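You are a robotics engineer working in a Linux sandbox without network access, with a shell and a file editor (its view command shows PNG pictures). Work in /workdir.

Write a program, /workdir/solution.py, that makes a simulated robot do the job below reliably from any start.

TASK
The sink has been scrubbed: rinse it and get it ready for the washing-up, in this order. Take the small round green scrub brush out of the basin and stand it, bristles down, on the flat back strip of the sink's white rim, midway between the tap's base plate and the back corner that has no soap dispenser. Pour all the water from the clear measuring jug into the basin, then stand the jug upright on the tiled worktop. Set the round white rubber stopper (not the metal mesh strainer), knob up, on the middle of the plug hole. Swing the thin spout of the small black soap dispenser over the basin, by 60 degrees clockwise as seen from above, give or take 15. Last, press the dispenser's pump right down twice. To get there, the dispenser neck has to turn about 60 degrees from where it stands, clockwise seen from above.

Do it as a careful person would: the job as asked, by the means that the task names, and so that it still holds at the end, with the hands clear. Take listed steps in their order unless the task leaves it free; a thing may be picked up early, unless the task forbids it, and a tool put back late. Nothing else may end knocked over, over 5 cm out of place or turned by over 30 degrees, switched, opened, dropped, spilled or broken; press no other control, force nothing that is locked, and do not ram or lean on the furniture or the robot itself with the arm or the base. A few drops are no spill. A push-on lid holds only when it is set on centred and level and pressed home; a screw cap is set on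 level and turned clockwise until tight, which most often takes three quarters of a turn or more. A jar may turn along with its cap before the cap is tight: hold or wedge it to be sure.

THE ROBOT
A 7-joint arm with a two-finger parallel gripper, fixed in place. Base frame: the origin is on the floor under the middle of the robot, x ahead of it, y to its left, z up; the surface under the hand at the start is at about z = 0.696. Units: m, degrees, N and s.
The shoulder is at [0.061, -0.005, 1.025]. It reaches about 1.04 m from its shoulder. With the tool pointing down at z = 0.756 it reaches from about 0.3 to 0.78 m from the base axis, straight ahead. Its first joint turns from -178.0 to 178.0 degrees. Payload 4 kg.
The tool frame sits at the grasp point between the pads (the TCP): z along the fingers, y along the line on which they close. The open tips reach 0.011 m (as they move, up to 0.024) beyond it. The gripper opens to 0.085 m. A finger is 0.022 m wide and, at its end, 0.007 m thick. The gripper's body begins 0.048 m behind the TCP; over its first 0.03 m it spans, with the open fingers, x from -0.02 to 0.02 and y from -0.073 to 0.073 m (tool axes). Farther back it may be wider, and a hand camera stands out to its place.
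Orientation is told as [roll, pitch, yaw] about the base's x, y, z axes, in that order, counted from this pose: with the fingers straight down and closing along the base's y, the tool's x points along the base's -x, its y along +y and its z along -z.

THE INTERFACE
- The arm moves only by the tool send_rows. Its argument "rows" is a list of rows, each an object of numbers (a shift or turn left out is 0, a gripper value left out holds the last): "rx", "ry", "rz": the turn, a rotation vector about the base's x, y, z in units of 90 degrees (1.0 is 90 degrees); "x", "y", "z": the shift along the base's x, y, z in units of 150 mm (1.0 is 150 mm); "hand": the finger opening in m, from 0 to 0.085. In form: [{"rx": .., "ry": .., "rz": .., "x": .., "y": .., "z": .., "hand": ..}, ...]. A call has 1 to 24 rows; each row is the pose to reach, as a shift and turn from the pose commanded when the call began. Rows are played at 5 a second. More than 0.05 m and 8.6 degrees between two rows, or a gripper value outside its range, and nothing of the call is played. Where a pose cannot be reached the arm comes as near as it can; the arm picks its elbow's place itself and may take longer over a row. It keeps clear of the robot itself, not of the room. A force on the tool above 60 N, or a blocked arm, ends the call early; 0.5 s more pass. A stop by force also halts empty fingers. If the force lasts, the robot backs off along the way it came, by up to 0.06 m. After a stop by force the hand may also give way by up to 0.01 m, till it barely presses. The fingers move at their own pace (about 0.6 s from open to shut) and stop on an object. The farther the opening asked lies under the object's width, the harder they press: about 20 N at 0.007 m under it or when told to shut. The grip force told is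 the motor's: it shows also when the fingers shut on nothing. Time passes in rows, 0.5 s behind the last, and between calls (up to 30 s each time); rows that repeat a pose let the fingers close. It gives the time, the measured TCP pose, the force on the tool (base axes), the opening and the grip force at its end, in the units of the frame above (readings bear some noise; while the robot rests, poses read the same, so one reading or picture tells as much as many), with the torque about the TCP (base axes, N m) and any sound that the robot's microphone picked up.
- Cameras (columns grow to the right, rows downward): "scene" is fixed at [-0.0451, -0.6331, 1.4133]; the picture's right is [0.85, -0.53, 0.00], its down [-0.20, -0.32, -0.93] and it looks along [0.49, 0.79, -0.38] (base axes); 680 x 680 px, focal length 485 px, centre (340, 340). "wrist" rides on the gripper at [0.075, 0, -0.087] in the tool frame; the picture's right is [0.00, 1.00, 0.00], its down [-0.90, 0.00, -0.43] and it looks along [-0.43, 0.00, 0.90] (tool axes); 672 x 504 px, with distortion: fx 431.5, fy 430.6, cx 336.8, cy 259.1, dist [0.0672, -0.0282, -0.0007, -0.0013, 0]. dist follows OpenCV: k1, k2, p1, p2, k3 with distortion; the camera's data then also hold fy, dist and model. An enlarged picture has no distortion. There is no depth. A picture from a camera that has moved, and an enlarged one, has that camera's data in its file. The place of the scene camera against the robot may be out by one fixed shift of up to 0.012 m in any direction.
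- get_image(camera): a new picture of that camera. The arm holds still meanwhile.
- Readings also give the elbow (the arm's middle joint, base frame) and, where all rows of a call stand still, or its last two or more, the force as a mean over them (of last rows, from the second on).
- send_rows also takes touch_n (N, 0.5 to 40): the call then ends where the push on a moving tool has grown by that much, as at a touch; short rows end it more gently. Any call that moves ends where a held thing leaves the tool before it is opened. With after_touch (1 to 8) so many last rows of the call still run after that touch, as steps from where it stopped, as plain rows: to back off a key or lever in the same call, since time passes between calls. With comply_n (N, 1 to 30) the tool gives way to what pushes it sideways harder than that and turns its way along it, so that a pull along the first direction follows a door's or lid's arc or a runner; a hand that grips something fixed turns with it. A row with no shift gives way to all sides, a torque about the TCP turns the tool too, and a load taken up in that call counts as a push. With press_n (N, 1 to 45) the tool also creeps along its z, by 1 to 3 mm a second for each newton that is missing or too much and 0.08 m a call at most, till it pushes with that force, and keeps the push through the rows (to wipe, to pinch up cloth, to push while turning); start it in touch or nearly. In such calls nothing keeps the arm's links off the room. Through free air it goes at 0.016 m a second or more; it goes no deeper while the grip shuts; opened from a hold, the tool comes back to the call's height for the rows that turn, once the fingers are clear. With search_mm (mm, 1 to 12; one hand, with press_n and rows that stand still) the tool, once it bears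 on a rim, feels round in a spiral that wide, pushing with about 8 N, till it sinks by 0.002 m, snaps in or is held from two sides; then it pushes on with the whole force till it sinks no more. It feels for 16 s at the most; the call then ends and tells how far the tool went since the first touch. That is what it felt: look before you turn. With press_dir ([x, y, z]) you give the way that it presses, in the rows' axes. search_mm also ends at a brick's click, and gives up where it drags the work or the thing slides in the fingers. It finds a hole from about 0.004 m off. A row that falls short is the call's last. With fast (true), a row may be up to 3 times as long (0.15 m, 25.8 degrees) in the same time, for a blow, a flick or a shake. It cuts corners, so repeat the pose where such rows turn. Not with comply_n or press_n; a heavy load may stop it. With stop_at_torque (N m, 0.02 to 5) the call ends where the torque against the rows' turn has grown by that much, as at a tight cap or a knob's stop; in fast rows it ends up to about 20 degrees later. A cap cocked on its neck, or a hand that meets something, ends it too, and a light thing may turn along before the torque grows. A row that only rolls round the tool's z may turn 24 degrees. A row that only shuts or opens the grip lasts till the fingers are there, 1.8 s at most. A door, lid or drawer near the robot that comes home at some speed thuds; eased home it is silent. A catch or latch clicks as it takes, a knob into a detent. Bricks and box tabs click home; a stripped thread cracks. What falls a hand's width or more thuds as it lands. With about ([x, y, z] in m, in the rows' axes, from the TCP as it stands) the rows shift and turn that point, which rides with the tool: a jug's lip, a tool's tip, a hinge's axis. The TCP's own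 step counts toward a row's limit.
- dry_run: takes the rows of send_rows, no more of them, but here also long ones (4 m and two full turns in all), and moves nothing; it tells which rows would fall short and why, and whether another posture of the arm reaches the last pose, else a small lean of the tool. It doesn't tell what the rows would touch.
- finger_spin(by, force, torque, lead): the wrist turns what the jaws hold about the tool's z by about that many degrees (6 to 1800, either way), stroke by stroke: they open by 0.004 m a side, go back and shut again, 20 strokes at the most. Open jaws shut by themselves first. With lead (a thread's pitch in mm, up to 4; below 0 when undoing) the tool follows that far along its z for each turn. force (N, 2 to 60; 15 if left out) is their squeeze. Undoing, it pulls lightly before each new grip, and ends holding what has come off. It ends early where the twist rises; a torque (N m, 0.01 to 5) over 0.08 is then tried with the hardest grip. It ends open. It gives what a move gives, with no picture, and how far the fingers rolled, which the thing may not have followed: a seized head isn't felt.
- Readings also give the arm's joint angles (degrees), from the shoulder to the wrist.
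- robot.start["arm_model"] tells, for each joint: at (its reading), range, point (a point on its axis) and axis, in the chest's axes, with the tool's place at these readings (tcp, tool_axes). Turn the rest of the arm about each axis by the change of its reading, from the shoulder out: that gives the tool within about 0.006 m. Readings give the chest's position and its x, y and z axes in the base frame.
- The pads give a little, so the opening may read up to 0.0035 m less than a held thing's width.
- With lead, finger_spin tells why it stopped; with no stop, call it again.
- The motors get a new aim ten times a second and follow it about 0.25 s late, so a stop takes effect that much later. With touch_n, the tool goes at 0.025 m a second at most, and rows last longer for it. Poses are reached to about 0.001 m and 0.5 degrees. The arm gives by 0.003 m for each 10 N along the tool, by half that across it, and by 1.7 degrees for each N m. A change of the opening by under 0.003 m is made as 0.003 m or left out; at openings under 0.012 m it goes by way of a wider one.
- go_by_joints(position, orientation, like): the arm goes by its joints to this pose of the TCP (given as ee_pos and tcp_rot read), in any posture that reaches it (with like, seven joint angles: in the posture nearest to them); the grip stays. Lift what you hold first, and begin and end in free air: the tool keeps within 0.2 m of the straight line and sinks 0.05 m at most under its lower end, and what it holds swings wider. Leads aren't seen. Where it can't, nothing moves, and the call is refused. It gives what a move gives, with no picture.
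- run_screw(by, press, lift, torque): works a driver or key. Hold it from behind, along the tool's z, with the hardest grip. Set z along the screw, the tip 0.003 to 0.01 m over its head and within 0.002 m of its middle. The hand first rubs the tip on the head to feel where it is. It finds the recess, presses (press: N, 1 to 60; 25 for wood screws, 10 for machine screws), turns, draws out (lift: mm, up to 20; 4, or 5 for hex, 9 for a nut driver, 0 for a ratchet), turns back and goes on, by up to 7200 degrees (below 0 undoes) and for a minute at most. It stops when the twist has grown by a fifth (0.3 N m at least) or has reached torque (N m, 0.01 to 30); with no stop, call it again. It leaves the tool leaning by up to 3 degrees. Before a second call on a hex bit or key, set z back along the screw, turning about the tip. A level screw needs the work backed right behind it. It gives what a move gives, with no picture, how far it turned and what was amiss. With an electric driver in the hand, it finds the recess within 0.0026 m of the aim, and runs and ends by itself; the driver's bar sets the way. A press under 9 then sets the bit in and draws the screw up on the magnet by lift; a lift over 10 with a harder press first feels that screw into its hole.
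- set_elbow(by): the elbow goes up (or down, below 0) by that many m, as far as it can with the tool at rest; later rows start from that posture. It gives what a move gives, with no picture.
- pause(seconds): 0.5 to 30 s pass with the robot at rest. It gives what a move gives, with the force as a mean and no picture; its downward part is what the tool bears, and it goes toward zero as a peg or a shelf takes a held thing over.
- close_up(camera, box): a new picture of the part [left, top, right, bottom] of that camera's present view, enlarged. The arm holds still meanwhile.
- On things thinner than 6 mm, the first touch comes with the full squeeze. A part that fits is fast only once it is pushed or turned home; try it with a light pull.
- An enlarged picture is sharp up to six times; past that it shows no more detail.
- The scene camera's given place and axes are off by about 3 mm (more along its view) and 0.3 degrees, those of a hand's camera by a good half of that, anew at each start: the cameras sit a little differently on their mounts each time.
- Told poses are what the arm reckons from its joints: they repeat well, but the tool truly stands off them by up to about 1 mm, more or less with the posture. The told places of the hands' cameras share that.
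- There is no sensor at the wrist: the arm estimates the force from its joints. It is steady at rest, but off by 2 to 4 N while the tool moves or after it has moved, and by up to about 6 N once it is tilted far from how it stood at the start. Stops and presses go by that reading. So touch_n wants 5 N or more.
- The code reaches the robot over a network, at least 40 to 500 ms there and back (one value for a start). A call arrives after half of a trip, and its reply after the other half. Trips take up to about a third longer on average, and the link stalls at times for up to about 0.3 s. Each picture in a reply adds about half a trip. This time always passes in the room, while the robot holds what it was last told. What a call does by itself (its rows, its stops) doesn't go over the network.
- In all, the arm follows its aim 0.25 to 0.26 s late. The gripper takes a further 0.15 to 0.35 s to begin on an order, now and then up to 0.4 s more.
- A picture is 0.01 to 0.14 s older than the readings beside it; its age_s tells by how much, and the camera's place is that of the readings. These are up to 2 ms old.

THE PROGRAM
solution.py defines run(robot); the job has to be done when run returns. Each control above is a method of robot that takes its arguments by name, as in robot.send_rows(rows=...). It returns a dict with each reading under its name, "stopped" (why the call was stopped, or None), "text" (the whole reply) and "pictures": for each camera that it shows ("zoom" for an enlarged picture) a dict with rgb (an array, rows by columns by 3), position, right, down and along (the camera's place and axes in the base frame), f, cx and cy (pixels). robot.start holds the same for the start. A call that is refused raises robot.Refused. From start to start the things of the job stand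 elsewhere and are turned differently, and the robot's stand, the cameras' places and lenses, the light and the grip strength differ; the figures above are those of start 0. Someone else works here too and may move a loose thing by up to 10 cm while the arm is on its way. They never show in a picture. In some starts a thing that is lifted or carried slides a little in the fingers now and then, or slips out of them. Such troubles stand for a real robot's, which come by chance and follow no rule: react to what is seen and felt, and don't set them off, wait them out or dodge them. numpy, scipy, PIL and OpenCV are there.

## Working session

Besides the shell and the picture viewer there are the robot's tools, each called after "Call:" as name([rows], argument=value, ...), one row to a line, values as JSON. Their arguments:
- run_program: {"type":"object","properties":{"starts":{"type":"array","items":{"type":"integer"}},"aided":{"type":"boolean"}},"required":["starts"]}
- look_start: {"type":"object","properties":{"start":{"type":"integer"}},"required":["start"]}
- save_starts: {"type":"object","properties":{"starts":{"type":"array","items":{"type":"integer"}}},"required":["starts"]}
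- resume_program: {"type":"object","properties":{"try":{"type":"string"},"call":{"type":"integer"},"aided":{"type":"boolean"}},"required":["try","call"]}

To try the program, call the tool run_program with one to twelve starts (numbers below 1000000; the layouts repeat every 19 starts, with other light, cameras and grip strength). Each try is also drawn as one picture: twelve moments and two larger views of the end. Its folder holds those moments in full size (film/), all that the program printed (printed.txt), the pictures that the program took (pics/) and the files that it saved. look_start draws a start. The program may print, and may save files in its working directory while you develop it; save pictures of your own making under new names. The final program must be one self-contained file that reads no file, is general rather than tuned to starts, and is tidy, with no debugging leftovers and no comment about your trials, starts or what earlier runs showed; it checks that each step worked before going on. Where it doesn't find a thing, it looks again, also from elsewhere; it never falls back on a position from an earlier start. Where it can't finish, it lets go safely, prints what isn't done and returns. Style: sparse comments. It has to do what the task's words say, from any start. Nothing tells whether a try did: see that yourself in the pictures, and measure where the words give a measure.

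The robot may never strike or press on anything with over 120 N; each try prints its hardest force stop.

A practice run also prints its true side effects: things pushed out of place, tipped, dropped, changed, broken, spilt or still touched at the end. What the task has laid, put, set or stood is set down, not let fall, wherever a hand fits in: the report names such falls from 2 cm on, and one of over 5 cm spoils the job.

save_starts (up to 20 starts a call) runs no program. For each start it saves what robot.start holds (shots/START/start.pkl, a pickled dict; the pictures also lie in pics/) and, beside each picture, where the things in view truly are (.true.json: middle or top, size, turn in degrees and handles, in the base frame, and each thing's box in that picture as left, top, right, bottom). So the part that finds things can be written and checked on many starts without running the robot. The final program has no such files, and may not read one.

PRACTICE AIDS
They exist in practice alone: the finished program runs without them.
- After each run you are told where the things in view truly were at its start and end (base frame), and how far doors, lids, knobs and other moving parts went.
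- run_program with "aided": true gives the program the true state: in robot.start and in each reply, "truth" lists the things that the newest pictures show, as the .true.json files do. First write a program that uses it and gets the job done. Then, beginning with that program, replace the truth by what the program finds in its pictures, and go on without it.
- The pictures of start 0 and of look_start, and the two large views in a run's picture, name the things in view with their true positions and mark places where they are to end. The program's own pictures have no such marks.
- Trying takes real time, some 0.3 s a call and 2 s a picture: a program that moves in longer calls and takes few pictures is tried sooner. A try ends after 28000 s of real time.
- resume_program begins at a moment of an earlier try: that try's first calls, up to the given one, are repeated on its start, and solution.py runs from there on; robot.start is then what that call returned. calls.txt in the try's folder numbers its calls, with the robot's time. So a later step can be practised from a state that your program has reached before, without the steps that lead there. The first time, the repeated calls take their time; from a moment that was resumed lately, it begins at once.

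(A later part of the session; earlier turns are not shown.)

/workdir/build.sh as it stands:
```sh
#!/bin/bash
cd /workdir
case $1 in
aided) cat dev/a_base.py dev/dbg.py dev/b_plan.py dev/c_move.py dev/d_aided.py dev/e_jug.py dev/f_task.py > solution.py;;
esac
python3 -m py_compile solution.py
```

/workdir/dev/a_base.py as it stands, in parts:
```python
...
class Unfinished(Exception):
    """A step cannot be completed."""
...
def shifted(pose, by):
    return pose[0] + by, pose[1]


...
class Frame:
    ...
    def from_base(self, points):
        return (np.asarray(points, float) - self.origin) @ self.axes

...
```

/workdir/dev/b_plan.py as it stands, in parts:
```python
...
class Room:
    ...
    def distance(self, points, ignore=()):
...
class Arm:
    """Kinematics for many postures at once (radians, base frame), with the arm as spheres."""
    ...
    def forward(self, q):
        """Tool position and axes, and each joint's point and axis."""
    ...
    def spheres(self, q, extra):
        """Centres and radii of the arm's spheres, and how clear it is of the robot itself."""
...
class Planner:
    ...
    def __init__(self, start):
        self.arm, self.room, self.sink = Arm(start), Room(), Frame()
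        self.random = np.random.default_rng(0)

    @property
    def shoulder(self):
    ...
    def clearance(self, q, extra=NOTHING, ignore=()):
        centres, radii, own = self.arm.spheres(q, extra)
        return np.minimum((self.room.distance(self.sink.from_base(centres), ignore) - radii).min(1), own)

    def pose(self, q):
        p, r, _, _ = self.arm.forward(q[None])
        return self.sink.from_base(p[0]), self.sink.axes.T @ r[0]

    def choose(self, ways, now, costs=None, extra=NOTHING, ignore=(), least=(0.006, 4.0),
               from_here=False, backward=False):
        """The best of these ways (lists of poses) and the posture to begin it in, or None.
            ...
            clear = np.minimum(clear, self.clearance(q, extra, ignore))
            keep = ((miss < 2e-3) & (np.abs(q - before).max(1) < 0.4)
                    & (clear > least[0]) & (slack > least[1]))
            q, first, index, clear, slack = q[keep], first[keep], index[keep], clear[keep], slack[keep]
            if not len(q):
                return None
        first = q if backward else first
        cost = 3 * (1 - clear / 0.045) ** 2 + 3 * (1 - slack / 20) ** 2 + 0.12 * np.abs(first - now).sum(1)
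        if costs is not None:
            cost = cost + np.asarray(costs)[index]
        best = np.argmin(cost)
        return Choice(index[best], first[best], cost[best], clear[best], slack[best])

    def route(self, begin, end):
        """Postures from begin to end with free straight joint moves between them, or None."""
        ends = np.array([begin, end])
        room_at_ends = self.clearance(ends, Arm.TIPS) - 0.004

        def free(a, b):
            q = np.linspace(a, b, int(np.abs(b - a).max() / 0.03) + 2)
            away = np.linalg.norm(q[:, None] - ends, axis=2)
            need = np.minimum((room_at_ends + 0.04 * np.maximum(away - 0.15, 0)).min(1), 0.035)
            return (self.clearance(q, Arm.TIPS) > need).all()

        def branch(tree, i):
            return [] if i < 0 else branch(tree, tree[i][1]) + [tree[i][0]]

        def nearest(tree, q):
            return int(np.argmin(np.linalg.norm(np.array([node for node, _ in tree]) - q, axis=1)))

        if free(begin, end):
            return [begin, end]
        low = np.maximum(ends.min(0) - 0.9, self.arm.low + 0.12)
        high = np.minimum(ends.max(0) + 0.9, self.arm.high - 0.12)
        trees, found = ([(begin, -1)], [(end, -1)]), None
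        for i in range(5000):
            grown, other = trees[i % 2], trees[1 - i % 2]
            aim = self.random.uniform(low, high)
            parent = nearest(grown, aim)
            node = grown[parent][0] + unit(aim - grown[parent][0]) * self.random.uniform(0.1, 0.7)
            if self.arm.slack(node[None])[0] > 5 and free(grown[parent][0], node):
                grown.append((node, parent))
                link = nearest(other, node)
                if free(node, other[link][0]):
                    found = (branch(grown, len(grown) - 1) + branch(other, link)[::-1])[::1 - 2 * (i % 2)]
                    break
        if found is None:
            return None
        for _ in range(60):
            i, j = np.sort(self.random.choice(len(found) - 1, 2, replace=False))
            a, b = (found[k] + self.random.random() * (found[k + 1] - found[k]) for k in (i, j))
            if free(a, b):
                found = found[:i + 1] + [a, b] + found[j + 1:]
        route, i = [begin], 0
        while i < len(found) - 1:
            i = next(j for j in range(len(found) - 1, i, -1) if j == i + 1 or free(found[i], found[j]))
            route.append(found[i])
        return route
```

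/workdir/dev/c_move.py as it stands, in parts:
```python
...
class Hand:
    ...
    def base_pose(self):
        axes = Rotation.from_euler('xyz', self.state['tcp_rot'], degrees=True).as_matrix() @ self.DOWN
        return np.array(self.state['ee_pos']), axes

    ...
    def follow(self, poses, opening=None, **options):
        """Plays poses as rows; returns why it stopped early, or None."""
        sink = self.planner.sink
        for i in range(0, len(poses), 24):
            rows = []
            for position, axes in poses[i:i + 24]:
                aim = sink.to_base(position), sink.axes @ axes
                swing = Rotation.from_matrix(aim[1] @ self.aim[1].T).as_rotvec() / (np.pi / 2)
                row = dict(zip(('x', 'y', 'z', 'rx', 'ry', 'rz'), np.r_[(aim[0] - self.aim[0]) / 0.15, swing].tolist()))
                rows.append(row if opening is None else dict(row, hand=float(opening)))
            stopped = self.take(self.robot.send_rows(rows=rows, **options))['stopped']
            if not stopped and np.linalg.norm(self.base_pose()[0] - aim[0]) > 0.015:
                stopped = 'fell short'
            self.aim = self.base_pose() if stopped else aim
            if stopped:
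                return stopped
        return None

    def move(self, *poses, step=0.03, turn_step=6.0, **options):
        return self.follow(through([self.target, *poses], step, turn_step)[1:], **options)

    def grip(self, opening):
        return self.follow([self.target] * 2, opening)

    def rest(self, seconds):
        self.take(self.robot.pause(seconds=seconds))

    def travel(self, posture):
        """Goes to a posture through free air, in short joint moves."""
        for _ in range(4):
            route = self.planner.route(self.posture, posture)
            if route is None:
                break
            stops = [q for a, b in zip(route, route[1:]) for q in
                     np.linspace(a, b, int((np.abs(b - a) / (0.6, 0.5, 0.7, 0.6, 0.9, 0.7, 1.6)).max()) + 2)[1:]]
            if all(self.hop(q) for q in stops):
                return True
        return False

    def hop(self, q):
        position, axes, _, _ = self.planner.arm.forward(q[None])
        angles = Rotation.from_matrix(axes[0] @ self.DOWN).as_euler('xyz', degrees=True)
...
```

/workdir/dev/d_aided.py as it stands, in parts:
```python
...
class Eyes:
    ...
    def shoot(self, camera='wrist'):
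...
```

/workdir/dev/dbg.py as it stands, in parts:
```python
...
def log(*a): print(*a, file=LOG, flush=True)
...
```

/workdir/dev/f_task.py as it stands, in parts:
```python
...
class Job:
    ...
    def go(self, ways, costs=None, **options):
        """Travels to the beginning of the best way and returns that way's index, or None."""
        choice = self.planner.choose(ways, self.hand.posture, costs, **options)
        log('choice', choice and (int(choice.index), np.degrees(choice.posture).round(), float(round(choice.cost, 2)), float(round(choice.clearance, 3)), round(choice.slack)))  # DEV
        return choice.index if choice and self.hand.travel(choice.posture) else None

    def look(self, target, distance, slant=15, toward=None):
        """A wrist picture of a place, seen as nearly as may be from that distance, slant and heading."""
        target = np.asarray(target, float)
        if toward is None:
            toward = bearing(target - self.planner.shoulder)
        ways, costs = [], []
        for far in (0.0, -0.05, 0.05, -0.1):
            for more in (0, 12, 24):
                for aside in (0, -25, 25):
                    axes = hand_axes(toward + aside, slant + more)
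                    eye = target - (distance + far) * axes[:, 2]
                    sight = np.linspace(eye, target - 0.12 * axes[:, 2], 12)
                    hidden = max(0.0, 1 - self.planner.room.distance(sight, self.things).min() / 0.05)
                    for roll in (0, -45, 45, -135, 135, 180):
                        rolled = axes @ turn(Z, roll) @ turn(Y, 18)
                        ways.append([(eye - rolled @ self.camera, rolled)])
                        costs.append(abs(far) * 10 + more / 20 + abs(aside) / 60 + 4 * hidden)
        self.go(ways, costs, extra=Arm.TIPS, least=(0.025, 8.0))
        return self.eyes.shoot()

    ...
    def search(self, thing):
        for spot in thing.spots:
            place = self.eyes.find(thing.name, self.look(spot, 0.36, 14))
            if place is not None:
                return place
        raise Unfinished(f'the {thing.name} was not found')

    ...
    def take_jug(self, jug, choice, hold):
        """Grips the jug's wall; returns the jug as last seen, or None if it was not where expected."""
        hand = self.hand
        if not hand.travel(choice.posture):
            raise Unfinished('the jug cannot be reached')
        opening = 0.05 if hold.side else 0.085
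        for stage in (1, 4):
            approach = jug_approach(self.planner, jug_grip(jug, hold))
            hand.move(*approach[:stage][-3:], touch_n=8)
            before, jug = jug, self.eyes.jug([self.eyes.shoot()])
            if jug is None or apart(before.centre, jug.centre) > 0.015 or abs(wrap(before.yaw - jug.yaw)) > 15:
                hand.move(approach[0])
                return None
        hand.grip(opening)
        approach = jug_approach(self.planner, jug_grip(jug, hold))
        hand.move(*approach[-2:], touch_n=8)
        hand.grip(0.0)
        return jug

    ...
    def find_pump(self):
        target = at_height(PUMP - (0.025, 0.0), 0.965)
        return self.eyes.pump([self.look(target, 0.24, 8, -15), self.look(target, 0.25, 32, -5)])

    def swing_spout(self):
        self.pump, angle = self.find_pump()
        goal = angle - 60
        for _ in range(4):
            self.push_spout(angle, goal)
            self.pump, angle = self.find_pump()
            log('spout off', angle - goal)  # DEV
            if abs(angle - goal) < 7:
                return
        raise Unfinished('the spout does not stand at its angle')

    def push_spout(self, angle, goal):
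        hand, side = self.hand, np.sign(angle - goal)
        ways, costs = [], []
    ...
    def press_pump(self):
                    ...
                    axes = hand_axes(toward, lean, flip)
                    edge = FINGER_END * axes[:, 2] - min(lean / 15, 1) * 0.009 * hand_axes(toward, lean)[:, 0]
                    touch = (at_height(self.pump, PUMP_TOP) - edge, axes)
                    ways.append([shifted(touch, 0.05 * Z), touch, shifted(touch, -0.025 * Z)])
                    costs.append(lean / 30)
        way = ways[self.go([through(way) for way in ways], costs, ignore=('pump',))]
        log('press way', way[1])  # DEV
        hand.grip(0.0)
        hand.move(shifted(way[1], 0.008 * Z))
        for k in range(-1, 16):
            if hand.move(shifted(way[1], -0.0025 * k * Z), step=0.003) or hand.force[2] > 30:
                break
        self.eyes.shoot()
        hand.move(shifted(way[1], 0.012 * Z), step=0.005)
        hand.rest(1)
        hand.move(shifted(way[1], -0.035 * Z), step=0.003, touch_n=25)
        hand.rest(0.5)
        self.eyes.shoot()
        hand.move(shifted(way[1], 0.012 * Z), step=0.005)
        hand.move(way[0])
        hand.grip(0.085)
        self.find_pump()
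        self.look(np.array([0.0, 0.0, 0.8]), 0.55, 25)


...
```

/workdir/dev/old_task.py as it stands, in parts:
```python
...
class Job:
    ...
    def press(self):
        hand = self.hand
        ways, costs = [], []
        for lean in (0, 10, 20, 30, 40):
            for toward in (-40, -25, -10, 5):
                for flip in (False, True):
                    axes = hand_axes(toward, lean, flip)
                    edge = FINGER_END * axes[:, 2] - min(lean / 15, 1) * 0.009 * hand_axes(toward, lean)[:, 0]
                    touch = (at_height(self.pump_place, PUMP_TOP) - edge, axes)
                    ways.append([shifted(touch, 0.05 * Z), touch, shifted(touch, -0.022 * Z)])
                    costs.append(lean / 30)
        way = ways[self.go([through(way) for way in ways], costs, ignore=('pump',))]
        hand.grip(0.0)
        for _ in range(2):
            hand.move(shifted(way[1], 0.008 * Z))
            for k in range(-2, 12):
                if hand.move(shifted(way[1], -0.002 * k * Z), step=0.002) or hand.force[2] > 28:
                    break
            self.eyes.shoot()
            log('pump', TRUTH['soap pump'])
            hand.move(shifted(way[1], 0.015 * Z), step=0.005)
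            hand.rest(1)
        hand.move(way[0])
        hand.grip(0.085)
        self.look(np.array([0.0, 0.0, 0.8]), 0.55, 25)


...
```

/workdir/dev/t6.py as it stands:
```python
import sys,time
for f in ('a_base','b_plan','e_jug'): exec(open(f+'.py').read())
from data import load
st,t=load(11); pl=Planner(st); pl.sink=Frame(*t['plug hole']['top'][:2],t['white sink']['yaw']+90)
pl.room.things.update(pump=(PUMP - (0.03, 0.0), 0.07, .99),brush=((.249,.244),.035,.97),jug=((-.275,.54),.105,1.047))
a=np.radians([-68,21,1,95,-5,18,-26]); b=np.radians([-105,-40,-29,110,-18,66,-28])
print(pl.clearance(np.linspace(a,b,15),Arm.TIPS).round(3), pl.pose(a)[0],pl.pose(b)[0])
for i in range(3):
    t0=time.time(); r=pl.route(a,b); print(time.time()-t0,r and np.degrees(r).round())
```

```bash
cd /workdir && python3 - <<'E'
s=open('dev/b_plan.py').read()
i=s.index('    def route(self')
s=s[:i]+'''    def route(self, begin, end):
        """Postures from begin to end with free straight joint moves between them, or None."""
        ends = np.array([begin, end])
        weights = np.array([1, 1, 0.7, 0.7, 0.35, 0.35, 0.15])
        room_at_ends = self.clearance(ends, Arm.TIPS) - 0.004

        def extend(a, b):
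            """The postures from a toward b as far as they are free, and whether that is all the way."""
            q = np.linspace(a, b, int(np.linalg.norm((b - a) * weights) / 0.025) + 2)
            away = np.linalg.norm((q[:, None] - ends) * weights, axis=2)
            need = np.minimum((room_at_ends + 0.05 * np.maximum(away - 0.1, 0)).min(1), 0.033)
            blocked = np.flatnonzero(self.clearance(q, Arm.TIPS) < need)
            return (q[:blocked[0]], False) if len(blocked) else (q, True)

        def grow(tree, aim):
            nodes, parents = tree
            parent = int(np.argmin(np.linalg.norm((np.array(nodes) - aim) * weights, axis=1)))
            q, whole = extend(nodes[parent], aim)
            added = list(q[8:-2:8]) + [aim] * whole
            parents += [parent, *range(len(nodes), len(nodes) + len(added) - 1)][:len(added)]
            nodes += added
            return whole, bool(added)

        def branch(tree):
            i, nodes = len(tree[0]) - 1, []
            while i >= 0:
                nodes.append(tree[0][i])
                i = tree[1][i]
            return nodes

        if extend(begin, end)[1]:
            return [begin, end]
        trees = ([begin], [-1]), ([end], [-1])
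        for i in range(2500):
            aim = begin + self.random.random() * (end - begin) + self.random.normal(size=7) * self.random.uniform(0.2, 1.2)
            aim = np.clip(aim, self.arm.low + 0.14, self.arm.high - 0.14)
            if grow(trees[i % 2], aim)[1] and grow(trees[1 - i % 2], trees[i % 2][0][-1])[0]:
                break
        else:
            return None
        found = branch(trees[0])[::-1] + branch(trees[1])[1:]
        for _ in range(80):
            i, j = np.sort(self.random.choice(len(found) - 1, 2, replace=False))
            a, b = (found[k] + self.random.random() * (found[k + 1] - found[k]) for k in (i, j))
            if extend(a, b)[1]:
                found = found[:i + 1] + [a, b] + found[j + 1:]
        route, i = [begin], 0
        while i < len(found) - 1:
            i = next(j for j in range(len(found) - 1, i, -1) if j == i + 1 or extend(found[i], found[j])[1])
            route.append(found[i])
        return route
'''
open('dev/b_plan.py','w').write(s)
s=open('dev/c_move.py').read()
s=s.replace('''            if not stopped and np.linalg.norm(self.base_pose()[0] - aim[0]) > 0.015:
                stopped = 'fell short'
            self.aim = self.base_pose() if stopped else aim
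''','''            off = np.linalg.norm(self.base_pose()[0] - aim[0])
            free = np.linalg.norm(self.force) < 6
            self.aim = self.base_pose() if stopped or (free and off > 0.003) else aim
            stopped = stopped or ('fell short' if free and off > 0.02 else None)
''')
open('dev/c_move.py','w').write(s)
s=open('dev/f_task.py').read()
i=s.index("        hand.move(shifted(way[1], 0.008 * Z))\n"); j=s.index("        hand.move(way[0])\n        hand.grip(0.085)\n        self.find_pump()")
s=s[:i]+'''        for _ in range(2):
            hand.move(shifted(way[1], 0.008 * Z))
            for depth in (0.028, 0.036):
                hand.move(shifted(way[1], -depth * Z), step=0.005)
                log('pressed', way[1][0][2] - hand.pose[0][2], hand.force)  # DEV
                self.eyes.shoot()  # DEV
            hand.move(shifted(way[1], 0.008 * Z), step=0.006)
            hand.rest(1)
'''+s[j:]
open('dev/f_task.py','w').write(s)
E
cd dev; python3 t6.py; cd ..; ./build.sh aided
```

```text
[ 0.054  0.053  0.051  0.046  0.037  0.005 -0.02  -0.048 -0.042 -0.034
 -0.024 -0.011  0.007  0.028  0.053] [ 0.11313133 -0.14530859  1.06494177] [-0.20634013  0.08325872  1.18774421]
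4.324930191040039 None
4.509676933288574 None
4.330419063568115 None
```

```bash
cd /workdir/dev && cat >> t6.py <<'E'
def show(q):
    c,r,own=pl.arm.spheres(q,Arm.TIPS); d=pl.room.distance(pl.sink.from_base(c))-r
    print(d.min(1).round(3),d.argmin(1),own.round(3))
m=b.copy(); m[0]=a[0]
show(np.linspace(a,m,8)); show(np.linspace(m,b,8))
print(pl.arm.low,pl.arm.high,pl.shoulder, pl.sink.from_base(pl.arm.forward(b[None])[2][0]).round(2))
E
sed -i 's/range(3)/range(0)/' t6.py; python3 t6.py
```

```text
[ 0.054  0.053  0.051  0.046  0.037  0.005 -0.02  -0.048 -0.042 -0.034
 -0.024 -0.011  0.007  0.028  0.053] [ 0.11313133 -0.14530859  1.06494177] [-0.20634013  0.08325872  1.18774421]
[ 0.054  0.004 -0.034  0.004  0.084  0.163  0.239  0.191] [19 22 15 28 26 26 23 27] [ 0.147  0.098  0.034 -0.032 -0.042 -0.033 -0.066 -0.054]
[0.191 0.21  0.232 0.245 0.233 0.214 0.194 0.18 ] [27 27 27 26 28 27 27 27] [-0.054 -0.035 -0.016  0.003  0.019  0.033  0.043  0.053]
[-3.05432619 -2.19911486 -3.05432619  0.03490659 -3.05432619 -2.04203522
 -3.05432619] [3.05432619 2.19911486 3.05432619 2.53072742 3.05432619 2.04203522
 3.05432619] [-0.4908113   0.11180207  1.0247    ] [[-0.49  0.11  0.9 ]
 [-0.5   0.11  1.02]
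 [-0.57  0.22  1.19]
 [-0.63  0.34  1.35]
 [-0.46  0.24  1.4 ]
 [-0.37  0.19  1.43]
 [-0.28  0.13  1.3 ]]
```

```bash
cd /workdir && python3 - <<'E'
s=open('dev/b_plan.py').read()
s=s.replace('''        self.random = np.random.default_rng(0)
''','''        self.random = np.random.default_rng(0)
        self.dead_ends = []
''')
s=s.replace('''        if costs is not None:
            cost = cost + np.asarray(costs)[index]
''','''        if costs is not None:
            cost = cost + np.asarray(costs)[index]
        cost += np.maximum(-first[:, 1], 0) * 1.5
        for posture in self.dead_ends:
            cost += 4 * (np.abs(first - posture)[:, :4].max(1) < 0.5)
''')
s=s.replace("for i in range(2500):","for i in range(1500):")
open('dev/b_plan.py','w').write(s)
s=open('dev/c_move.py').read()
s=s.replace('''                return True
        return False

    def hop''','''                return True
        self.planner.dead_ends.append(posture)
        return False

    def hop''')
open('dev/c_move.py','w').write(s)
s=open('dev/f_task.py').read()
i=s.index("        choice = self.planner.choose(ways, self.hand.posture, costs, **options)"); j=s.index("    def look(")
s=s[:i]+'''        for _ in range(4):
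            choice = self.planner.choose(ways, self.hand.posture, costs, **options)
            log('choice', choice and (int(choice.index), np.degrees(choice.posture).round(), float(round(choice.cost, 2)), float(round(choice.clearance, 3)), round(choice.slack)))  # DEV
            if choice is None:
                break
            if self.hand.travel(choice.posture):
                return choice.index
        return None

'''+s[j:]
s=s.replace('''            raise Unfinished('the jug cannot be reached')
        opening''','''            return None
        opening''')
open('dev/f_task.py','w').write(s)
E
./build.sh aided
```

```text
(no output)
```

Call:
run_program(starts=[20,21,22,23,24,25], aided=true)

```text
start 20: the program ran to its end; ended at 274 s after 162 calls; force stops 0; side effects: none; picture: runs/008_start20/film.png
truly, at the start (base frame, m): palm scrub brush middle [0.658, -0.018, 0.723], turned 150.0 degrees; sink ledge top [0.782, 0.325, 0.915], turned -90.0 degrees; measuring jug middle [0.257, 0.714, 0.975], turned -109.0 degrees; white sink middle [0.606, 0.099, 0.673], turned -90.0 degrees; rubber sink stopper middle [0.59, 0.51, 0.917], turned -90.0 degrees; plug hole top [0.533, 0.081, 0.696], turned -90.0 degrees; soap pump middle [0.766, -0.109, 0.961], slid to -0.0 (shut 0.0, open 0.013); tap spout middle [0.66, 0.1, 1.256], turned to 0.0 degrees (shut 0.0, open 55.0)
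truly, at the end (base frame, m): palm scrub brush middle [0.783, 0.324, 0.942], turned 176.0 degrees; sink ledge top [0.782, 0.325, 0.915], turned -90.0 degrees; measuring jug middle [0.266, 0.713, 0.975], turned -113.0 degrees; white sink middle [0.606, 0.099, 0.673], turned -90.0 degrees; rubber sink stopper middle [0.534, 0.081, 0.71], turned -127.0 degrees; plug hole top [0.533, 0.081, 0.696], turned -90.0 degrees; dispenser neck middle [0.77, -0.107, 0.942], turned to 1.6 degrees (shut 0.0, open 60.0); soap pump middle [0.766, -0.105, 0.961], slid to -0.0 (shut 0.0, open 0.013); tap spout middle [0.66, 0.1, 1.256], turned to 0.0 degrees (shut 0.0, open 55.0)
truly, parts that move: soap pump slides from 0 (shut) to 13 (open) mm: -0 at the start, -0 to 13 on the way, -0 at the end; tap spout turns from 0 (shut) to 55 (open) degrees: 0 at the start, 0 to 0 on the way, 0 at the end; tap lever turns from 0 (shut) to 28 (open) degrees: 0 at the start, 0 to 0 on the way, 0 at the end; temperature knob turns from 0 (shut) to 80 (open) degrees: -0 at the start, -0 to -0 on the way, -0 at the end; dispenser neck turns from 0 (shut) to 60 (open) degrees: 60 at the start, 1.4 to 60 on the way, 1.6 at the end; window sash turns from 0 (shut) to 80 (open) degrees: 0 at the start, 0 to 0 on the way, 0 at the end; top drawer slides from 0 (shut) to 640 (open) mm: 0 at the start, 0 to 0 on the way, 0 at the end; left sink cupboard door turns from 0 (shut) to 88 (open) degrees: 0 at the start, 0 to 0 on the way, 0 at the end

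start 21: the program ran to its end; ended at 306 s after 152 calls; force stops 0; side effects: none; picture: runs/008_start21/film.png
truly, at the start (base frame, m): palm scrub brush middle [0.707, -0.106, 0.723], turned 141.0 degrees; sink ledge top [0.832, 0.275, 0.915], turned -90.0 degrees; measuring jug middle [0.312, 0.536, 0.975], turned 95.0 degrees; white sink middle [0.655, 0.049, 0.673], turned -90.0 degrees; rubber sink stopper middle [0.64, 0.46, 0.917], turned -90.0 degrees; plug hole top [0.583, 0.031, 0.696], turned -90.0 degrees; soap pump middle [0.816, -0.159, 0.961], slid to -0.0 (shut 0.0, open 0.013); tap spout middle [0.71, 0.05, 1.256], turned to 0.0 degrees (shut 0.0, open 55.0)
truly, at the end (base frame, m): palm scrub brush middle [0.832, 0.276, 0.942], turned 170.0 degrees; sink ledge top [0.832, 0.275, 0.915], turned -90.0 degrees; measuring jug middle [0.305, 0.57, 0.975], turned 95.0 degrees; white sink middle [0.655, 0.049, 0.673], turned -90.0 degrees; rubber sink stopper middle [0.585, 0.032, 0.71], turned -128.0 degrees; plug hole top [0.583, 0.031, 0.696], turned -90.0 degrees; dispenser neck middle [0.82, -0.157, 0.942], turned to 2.3 degrees (shut 0.0, open 60.0); soap pump middle [0.816, -0.155, 0.961], slid to -0.0 (shut 0.0, open 0.013); tap spout middle [0.71, 0.05, 1.256], turned to 0.0 degrees (shut 0.0, open 55.0); tap lever middle [0.825, -0.023, 1.05], turned to 0.0 degrees (shut 0.0, open 28.0); temperature knob middle [0.819, -0.013, 1.018], turned to -0.0 degrees (shut 0.0, open 80.0)
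truly, parts that move: soap pump slides from 0 (shut) to 13 (open) mm: -0 at the start, -0 to 13 on the way, -0 at the end; tap spout turns from 0 (shut) to 55 (open) degrees: 0 at the start, 0 to 0 on the way, 0 at the end; tap lever turns from 0 (shut) to 28 (open) degrees: 0 at the start, 0 to 0 on the way, 0 at the end; temperature knob turns from 0 (shut) to 80 (open) degrees: -0 at the start, -0 to -0 on the way, -0 at the end; dispenser neck turns from 0 (shut) to 60 (open) degrees: 60 at the start, 2.3 to 60 on the way, 2.3 at the end; cream cleanser flip lid turns from 0 (shut) to 150 (open) degrees: -0 at the start, -0 to -0 on the way, -0 at the end; top drawer slides from 0 (shut) to 640 (open) mm: 0 at the start, 0 to 0 on the way, 0 at the end

start 22: the program ran to its end; ended at 347 s after 154 calls; force stops 0; side effects: none; picture: runs/008_start22/film.png
truly, at the start (base frame, m): palm scrub brush middle [0.64, -0.16, 0.723], turned 22.0 degrees; sink ledge top [0.782, 0.225, 0.915], turned -90.0 degrees; measuring jug middle [0.242, 0.51, 0.975], turned 41.0 degrees; white sink middle [0.605, -0.001, 0.673], turned -90.0 degrees; rubber sink stopper middle [0.59, 0.41, 0.917], turned -90.0 degrees; plug hole top [0.533, -0.019, 0.696], turned -90.0 degrees; dispenser neck middle [0.77, -0.207, 0.942], turned to 60.0 degrees (shut 0.0, open 60.0); soap pump middle [0.766, -0.209, 0.961], slid to -0.0 (shut 0.0, open 0.013); tap spout middle [0.66, 0.0, 1.256], turned to 0.0 degrees (shut 0.0, open 55.0)
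truly, at the end (base frame, m): palm scrub brush middle [0.782, 0.225, 0.942], turned 77.0 degrees; sink ledge top [0.782, 0.225, 0.915], turned -90.0 degrees; measuring jug middle [0.24, 0.519, 0.975], turned 37.0 degrees; white sink middle [0.605, -0.001, 0.673], turned -90.0 degrees; rubber sink stopper middle [0.535, -0.019, 0.71], turned -133.0 degrees; plug hole top [0.533, -0.019, 0.696], turned -90.0 degrees; dispenser neck middle [0.77, -0.207, 0.942], turned to 1.6 degrees (shut 0.0, open 60.0); soap pump middle [0.766, -0.205, 0.961], slid to -0.0 (shut 0.0, open 0.013); tap spout middle [0.66, 0.0, 1.256], turned to 0.0 degrees (shut 0.0, open 55.0)
truly, parts that move: dispenser neck turns from 0 (shut) to 60 (open) degrees: 60 at the start, 1.4 to 60 on the way, 1.6 at the end; soap pump slides from 0 (shut) to 13 (open) mm: -0 at the start, -0 to 13 on the way, -0 at the end; tap spout turns from 0 (shut) to 55 (open) degrees: 0 at the start, 0 to 0 on the way, 0 at the end; tap lever turns from 0 (shut) to 28 (open) degrees: 0 at the start, 0 to 0 on the way, 0 at the end; temperature knob turns from 0 (shut) to 80 (open) degrees: -0 at the start, -0 to -0 on the way, -0 at the end; cream cleanser flip lid turns from 0 (shut) to 150 (open) degrees: -0 at the start, -0 to -0 on the way, -0 at the end; spray bottle trigger turns from 0 (shut) to 20 (open) degrees: -0 at the start, -0 to -0 on the way, -0 at the end; top drawer slides from 0 (shut) to 640 (open) mm: 0 at the start, 0 to 0 on the way, 0 at the end

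start 23: the program ran to its end; ended at 268 s after 150 calls; force stops 0; side effects: none; picture: runs/008_start23/film.png
truly, at the start (base frame, m): palm scrub brush middle [0.705, -0.111, 0.723], turned 76.0 degrees; sink ledge top [0.832, 0.225, 0.915], turned -90.0 degrees; measuring jug middle [0.298, 0.577, 0.975], turned 11.0 degrees; white sink middle [0.655, -0.001, 0.673], turned -90.0 degrees; rubber sink stopper middle [0.64, 0.41, 0.917], turned -90.0 degrees; plug hole top [0.583, -0.019, 0.696], turned -90.0 degrees; dispenser neck middle [0.82, -0.207, 0.942], turned to 60.0 degrees (shut 0.0, open 60.0); soap pump middle [0.816, -0.209, 0.961], slid to -0.0 (shut 0.0, open 0.013); tap spout middle [0.71, 0.0, 1.256], turned to 0.0 degrees (shut 0.0, open 55.0)
truly, at the end (base frame, m): palm scrub brush middle [0.833, 0.225, 0.942], turned 124.0 degrees; sink ledge top [0.832, 0.225, 0.915], turned -90.0 degrees; measuring jug middle [0.318, 0.629, 0.975], turned 12.0 degrees; white sink middle [0.655, -0.001, 0.673], turned -90.0 degrees; rubber sink stopper middle [0.584, -0.019, 0.71], turned -130.0 degrees; plug hole top [0.583, -0.019, 0.696], turned -90.0 degrees; dispenser neck middle [0.82, -0.207, 0.942], turned to 1.4 degrees (shut 0.0, open 60.0); soap pump middle [0.816, -0.205, 0.961], slid to -0.0 (shut 0.0, open 0.013); tap spout middle [0.71, 0.0, 1.256], turned to 0.0 degrees (shut 0.0, open 55.0)
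truly, parts that move: dispenser neck turns from 0 (shut) to 60 (open) degrees: 60 at the start, 1.1 to 60 on the way, 1.4 at the end; soap pump slides from 0 (shut) to 13 (open) mm: -0 at the start, -0 to 13 on the way, -0 at the end; tap spout turns from 0 (shut) to 55 (open) degrees: 0 at the start, 0 to 0 on the way, 0 at the end; tap lever turns from 0 (shut) to 28 (open) degrees: 0 at the start, 0 to 0 on the way, 0 at the end; temperature knob turns from 0 (shut) to 80 (open) degrees: -0 at the start, -0 to -0 on the way, -0 at the end; top drawer slides from 0 (shut) to 640 (open) mm: 0 at the start, 0 to 0 on the way, 0 at the end; left sink cupboard door turns from 0 (shut) to 88 (open) degrees: 0 at the start, 0 to 0 on the way, 0 at the end

start 24: the program ran to its end; ended at 312 s after 151 calls; force stops 0; side effects: none; picture: runs/008_start24/film.png
truly, at the start (base frame, m): palm scrub brush middle [0.661, -0.16, 0.724], turned 135.0 degrees; sink ledge top [0.782, 0.225, 0.915], turned -90.0 degrees; measuring jug middle [0.286, 0.526, 0.975], turned 28.0 degrees; white sink middle [0.605, -0.001, 0.673], turned -90.0 degrees; rubber sink stopper middle [0.59, 0.41, 0.917], turned -90.0 degrees; plug hole top [0.533, -0.019, 0.696], turned -90.0 degrees; soap pump middle [0.766, -0.209, 0.961], slid to -0.0 (shut 0.0, open 0.013); sponge middle [0.465, 0.51, 0.919]
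truly, at the end (base frame, m): palm scrub brush middle [0.784, 0.226, 0.942], turned 167.0 degrees; sink ledge top [0.782, 0.225, 0.915], turned -90.0 degrees; measuring jug middle [0.288, 0.534, 0.975], turned 28.0 degrees; white sink middle [0.605, -0.001, 0.673], turned -90.0 degrees; rubber sink stopper middle [0.534, -0.019, 0.71], turned -163.0 degrees; plug hole top [0.533, -0.019, 0.696], turned -90.0 degrees; dispenser neck middle [0.77, -0.207, 0.942], turned to 1.2 degrees (shut 0.0, open 60.0); soap pump middle [0.766, -0.205, 0.961], slid to -0.0 (shut 0.0, open 0.013); tap spout middle [0.66, 0.0, 1.256], turned to 0.0 degrees (shut 0.0, open 55.0)
truly, parts that move: soap pump slides from 0 (shut) to 13 (open) mm: -0 at the start, -0 to 13 on the way, -0 at the end; tap spout turns from 0 (shut) to 55 (open) degrees: 0 at the start, 0 to 0 on the way, 0 at the end; tap lever turns from 0 (shut) to 28 (open) degrees: 0 at the start, 0 to 0 on the way, 0 at the end; temperature knob turns from 0 (shut) to 80 (open) degrees: -0 at the start, -0 to -0 on the way, -0 at the end; dispenser neck turns from 0 (shut) to 60 (open) degrees: 60 at the start, 1.2 to 60 on the way, 1.2 at the end; cream cleanser flip lid turns from 0 (shut) to 150 (open) degrees: -0 at the start, -0 to -0 on the way, -0 at the end; spray bottle trigger turns from 0 (shut) to 20 (open) degrees: -0 at the start, -0 to -0 on the way, -0 at the end; top drawer slides from 0 (shut) to 640 (open) mm: 0 at the start, 0 to 0 on the way, 0 at the end

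start 25: the program ran to its end; ended at 286 s after 155 calls; force stops 0; side effects: none; picture: runs/008_start25/film.png
truly, at the start (base frame, m): palm scrub brush middle [0.65, -0.117, 0.723], turned -48.0 degrees; sink ledge top [0.782, 0.275, 0.915], turned -90.0 degrees; measuring jug middle [0.276, 0.611, 0.975], turned 160.0 degrees; white sink middle [0.605, 0.049, 0.673], turned -90.0 degrees; rubber sink stopper middle [0.59, 0.46, 0.917], turned -90.0 degrees; plug hole top [0.533, 0.031, 0.696], turned -90.0 degrees; soap pump middle [0.766, -0.159, 0.961], slid to -0.0 (shut 0.0, open 0.013); tap spout middle [0.66, 0.05, 1.256], turned to 0.0 degrees (shut 0.0, open 55.0)
truly, at the end (base frame, m): palm scrub brush middle [0.783, 0.276, 0.942], turned -17.0 degrees; sink ledge top [0.782, 0.275, 0.915], turned -90.0 degrees; measuring jug middle [0.27, 0.607, 0.975], turned 160.0 degrees; white sink middle [0.605, 0.049, 0.673], turned -90.0 degrees; rubber sink stopper middle [0.534, 0.032, 0.71], turned -131.0 degrees; plug hole top [0.533, 0.031, 0.696], turned -90.0 degrees; dispenser neck middle [0.77, -0.157, 0.942], turned to -2.2 degrees (shut 0.0, open 60.0); soap pump middle [0.766, -0.155, 0.961], slid to -0.0 (shut 0.0, open 0.013); tap spout middle [0.66, 0.05, 1.256], turned to 0.0 degrees (shut 0.0, open 55.0); tap lever middle [0.775, -0.023, 1.05], turned to 0.0 degrees (shut 0.0, open 28.0); temperature knob middle [0.769, -0.013, 1.018], turned to -0.0 degrees (shut 0.0, open 80.0)
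truly, parts that move: soap pump slides from 0 (shut) to 13 (open) mm: -0 at the start, -0 to 13 on the way, -0 at the end; tap spout turns from 0 (shut) to 55 (open) degrees: 0 at the start, 0 to 0 on the way, 0 at the end; tap lever turns from 0 (shut) to 28 (open) degrees: 0 at the start, 0 to 0 on the way, 0 at the end; temperature knob turns from 0 (shut) to 80 (open) degrees: -0 at the start, -0 to -0 on the way, -0 at the end; dispenser neck turns from 0 (shut) to 60 (open) degrees: 60 at the start, -2.2 to 60 on the way, -2.2 at the end; cream cleanser flip lid turns from 0 (shut) to 150 (open) degrees: -0 at the start, -0 to -0 on the way, -0 at the end; top drawer slides from 0 (shut) to 640 (open) mm: 0 at the start, 0 to 0 on the way, 0 at the end
```

```bash
cd /workdir
cat > dev/summ.py <<'E'
import sys,re,glob
for d in sorted(glob.glob('/workdir/runs/%s*'%sys.argv[1]),key=lambda d:int(d.split('start')[1])):
    L=open(d+'/log.txt').read().split('\n'); out=[]; last={}; gap=0; tag=''; tilts=[]; grip=0
    for l in L:
        if l.startswith('#####'): tag=l.split()[1]
        if l.startswith(' t '):
            m=re.search(r'gap (\S+) (\S+) (.*)',l); gap=float(m[1]); g=float(m[2])
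            if gap>.002: grip=max(grip,g)
            if m[3].strip() and 'as much as was asked' not in m[3]: out.append('[%s: %s]'%(tag,m[3].strip()[:110]))
        elif l.startswith('shot'):
            for n,x,y,z,yaw,t in re.findall(r'(brush|stopper|jug) \[ *(\S+) +(\S+) +(\S+) *\] yaw (\S+) tilt (\d+)',l):
                p=float(x),float(y),float(z); held=g>5 and gap>.002
                if n in last and not held and not last[n][1] and max(abs(a-b) for a,b in zip(p,last[n][0]))>.008: out.append('MOVED %s %s->%s at %s'%(n,last[n][0],p,l.split()[1]))
                last[n]=p,held
                if held and ((n=='jug')==(tag=='rinse')) and (n=='jug' or int(t)>3) and 'wrist' in l: tilts.append(n[0]+t)
        elif l.startswith(('SLIP','refused','shift','NOTE')): out.append(l[:5] if l.startswith('shift') else l[:100])
        elif l.startswith('pour plan'): out.append(str(re.findall(r'side=(\S+), lean=(\S+),',l))+str(re.findall(r'cost=np.float64\((\d\.\d)',l)))
        elif l.startswith('touch'): out.append('t%.0f'%(1000*float(l.split()[1])))
        elif l.startswith('pressed'): out.append('p%.1f/%s'%(1000*float(l.split()[1]),l.replace(']','').split()[-1][:4]))
        elif l.startswith('choice None'): out.append('NOCHOICE '+tag)
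    print(d.split('/')[-1],'grip %.0f'%grip,' '.join(out).replace("'",""),'tilts',' '.join(tilts),open(d+'/printed.txt').read()[-300:].replace('\n','|'))
E
python3 dev/summ.py 008
```

```text
008_start20 grip 24 t1 [(70, 20)][1.8] t5 t4 t4 p13.5/16.2 p13.6/24.2 p13.3/16.6 p13.4/26.2 tilts j4 j3 j59 j109 j4 j4 
008_start21 grip 37 t-1 [(50, 0)][0.9] t5 t5 t3 p14.7/14.2 p14.9/21.2 p14.6/15.5 p14.7/22.2 tilts j6 j4 j62 j112 j4 j4 
008_start22 grip 38 t0 [(50, 0)][1.3] t20 t19 t4 p14.1/18. p14.2/25.6 p14.0/15.3 p14.1/23.8 tilts j5 j4 j61 j111 j5 j5 
008_start23 grip 32 t-0 [(-50, 0)][1.6] t5 t5 t4 p13.7/12.9 p13.8/20.8 p13.5/11.9 p13.6/20. tilts j6 j4 j62 j112 j4 j4 
008_start24 grip 39 t-1 [(50, 0)][1.4] t6 t5 t4 t4 p13.6/15.5 p13.7/23.4 p13.5/17.8 p13.6/25.7 tilts j6 j6 j63 j113 j4 j4 
008_start25 grip 41 t0 [(50, 0)][1.3] t4 t5 t4 p13.9/14.9 p14.0/22.7 p14.3/15.3 p14.4/23.1 tilts j6 j4 j62 j112 j4 j4 
```

```bash
cd /workdir && for r in 008_start23 008_start22; do echo $r; grep -E "^(shot|####| t )" runs/$r/log.txt | awk '/^ t /{p=$0; next} /jug/{match(p,/\[[^]]*\]/); a=substr(p,RSTART,RLENGTH); match(p,/gap [^ ]*/); g=substr(p,RSTART,RLENGTH); match($0,/jug [^;]*;/); print $2, a, g, substr($0,RSTART,RLENGTH)}' | sed -E 's/ +/ /g' | head -14; done
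```

```text
008_start23
0 [-0.0123 -0.1131 1.2138] gap 0.0851 jug [-0.285 0.596 0.975] yaw 11.0 tilt 0;
1 [-0.0053 0.1605 1.2134] gap 0.0851 jug [-0.285 0.596 0.975] yaw 11.0 tilt 0;
2 [-0.0557 0.0629 0.9081] gap 0.0851 jug [-0.285 0.596 0.975] yaw 11.0 tilt 0;
3 [-0.0151 -0.0512 0.9341] gap 0.0851 jug [-0.285 0.596 0.975] yaw 11.0 tilt 0;
4 [ 0.0866 -0.0861 0.8002] gap 0.0851 jug [-0.285 0.596 0.975] yaw 11.0 tilt 0;
5 [ 0.1052 -0.0899 0.7591] gap 0.0851 jug [-0.285 0.596 0.975] yaw 11.0 tilt 0;
6 [ 0.1209 -0.0923 0.7578] gap 0.064 jug [-0.285 0.596 0.975] yaw 11.0 tilt 0;
7 [0.2488 0.2437 0.9767] gap 0.064 jug [-0.285 0.596 0.975] yaw 11.0 tilt 0;
8 [0.2208 0.2215 1.0189] gap 0.0851 jug [-0.285 0.596 0.975] yaw 11.0 tilt 0;
9 [-0.2787 0.4988 1.3007] gap 0.0851 jug [-0.285 0.596 0.975] yaw 11.0 tilt 0;
10 [-0.3251 0.5475 1.2119] gap 0.0851 jug [-0.285 0.596 0.975] yaw 11.0 tilt 0;
11 [-0.2353 0.5079 1.1879] gap 0.0851 jug [-0.285 0.596 0.975] yaw 11.0 tilt 0;
12 [-0.2541 0.5573 1.1259] gap 0.0851 jug [-0.285 0.596 0.975] yaw 11.0 tilt 0;
13 [-0.2545 0.5576 1.0658] gap 0.0851 jug [-0.285 0.596 0.975] yaw 11.0 tilt 0;
008_start22
0 [-0.0114 -0.1148 1.2142] gap 0.0851 jug [-0.291 0.529 0.975] yaw 41.0 tilt 0;
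1 [-0.0133 0.1994 1.2151] gap 0.0851 jug [-0.291 0.529 0.975] yaw 41.0 tilt 0;
2 [-0.0536 0.064 0.9082] gap 0.0851 jug [-0.291 0.529 0.975] yaw 41.0 tilt 0;
3 [-0.0122 -0.0494 0.9347] gap 0.0851 jug [-0.291 0.529 0.975] yaw 41.0 tilt 0;
4 [ 0.0722 -0.1314 0.8004] gap 0.0851 jug [-0.291 0.529 0.975] yaw 41.0 tilt 0;
5 [ 0.0907 -0.1366 0.7589] gap 0.0851 jug [-0.291 0.529 0.975] yaw 41.0 tilt 0;
6 [ 0.1066 -0.1408 0.7575] gap 0.0596 jug [-0.291 0.529 0.975] yaw 41.0 tilt 0;
7 [0.2494 0.2437 0.977 ] gap 0.0596 jug [-0.291 0.529 0.975] yaw 41.0 tilt 0;
8 [0.2214 0.2218 1.0187] gap 0.0851 jug [-0.291 0.529 0.975] yaw 41.0 tilt 0;
9 [-0.3066 0.4976 1.298 ] gap 0.0851 jug [-0.291 0.529 0.975] yaw 41.0 tilt 0;
10 [-0.3273 0.4717 1.2116] gap 0.0851 jug [-0.291 0.529 0.975] yaw 41.0 tilt 0;
11 [-0.2353 0.4351 1.1886] gap 0.0851 jug [-0.291 0.529 0.975] yaw 41.0 tilt 0;
12 [-0.3028 0.5768 1.1262] gap 0.0851 jug [-0.291 0.529 0.975] yaw 41.0 tilt 0;
13 [-0.302 0.5765 1.0656] gap 0.0851 jug [-0.291 0.529 0.975] yaw 41.0 tilt 0;
```

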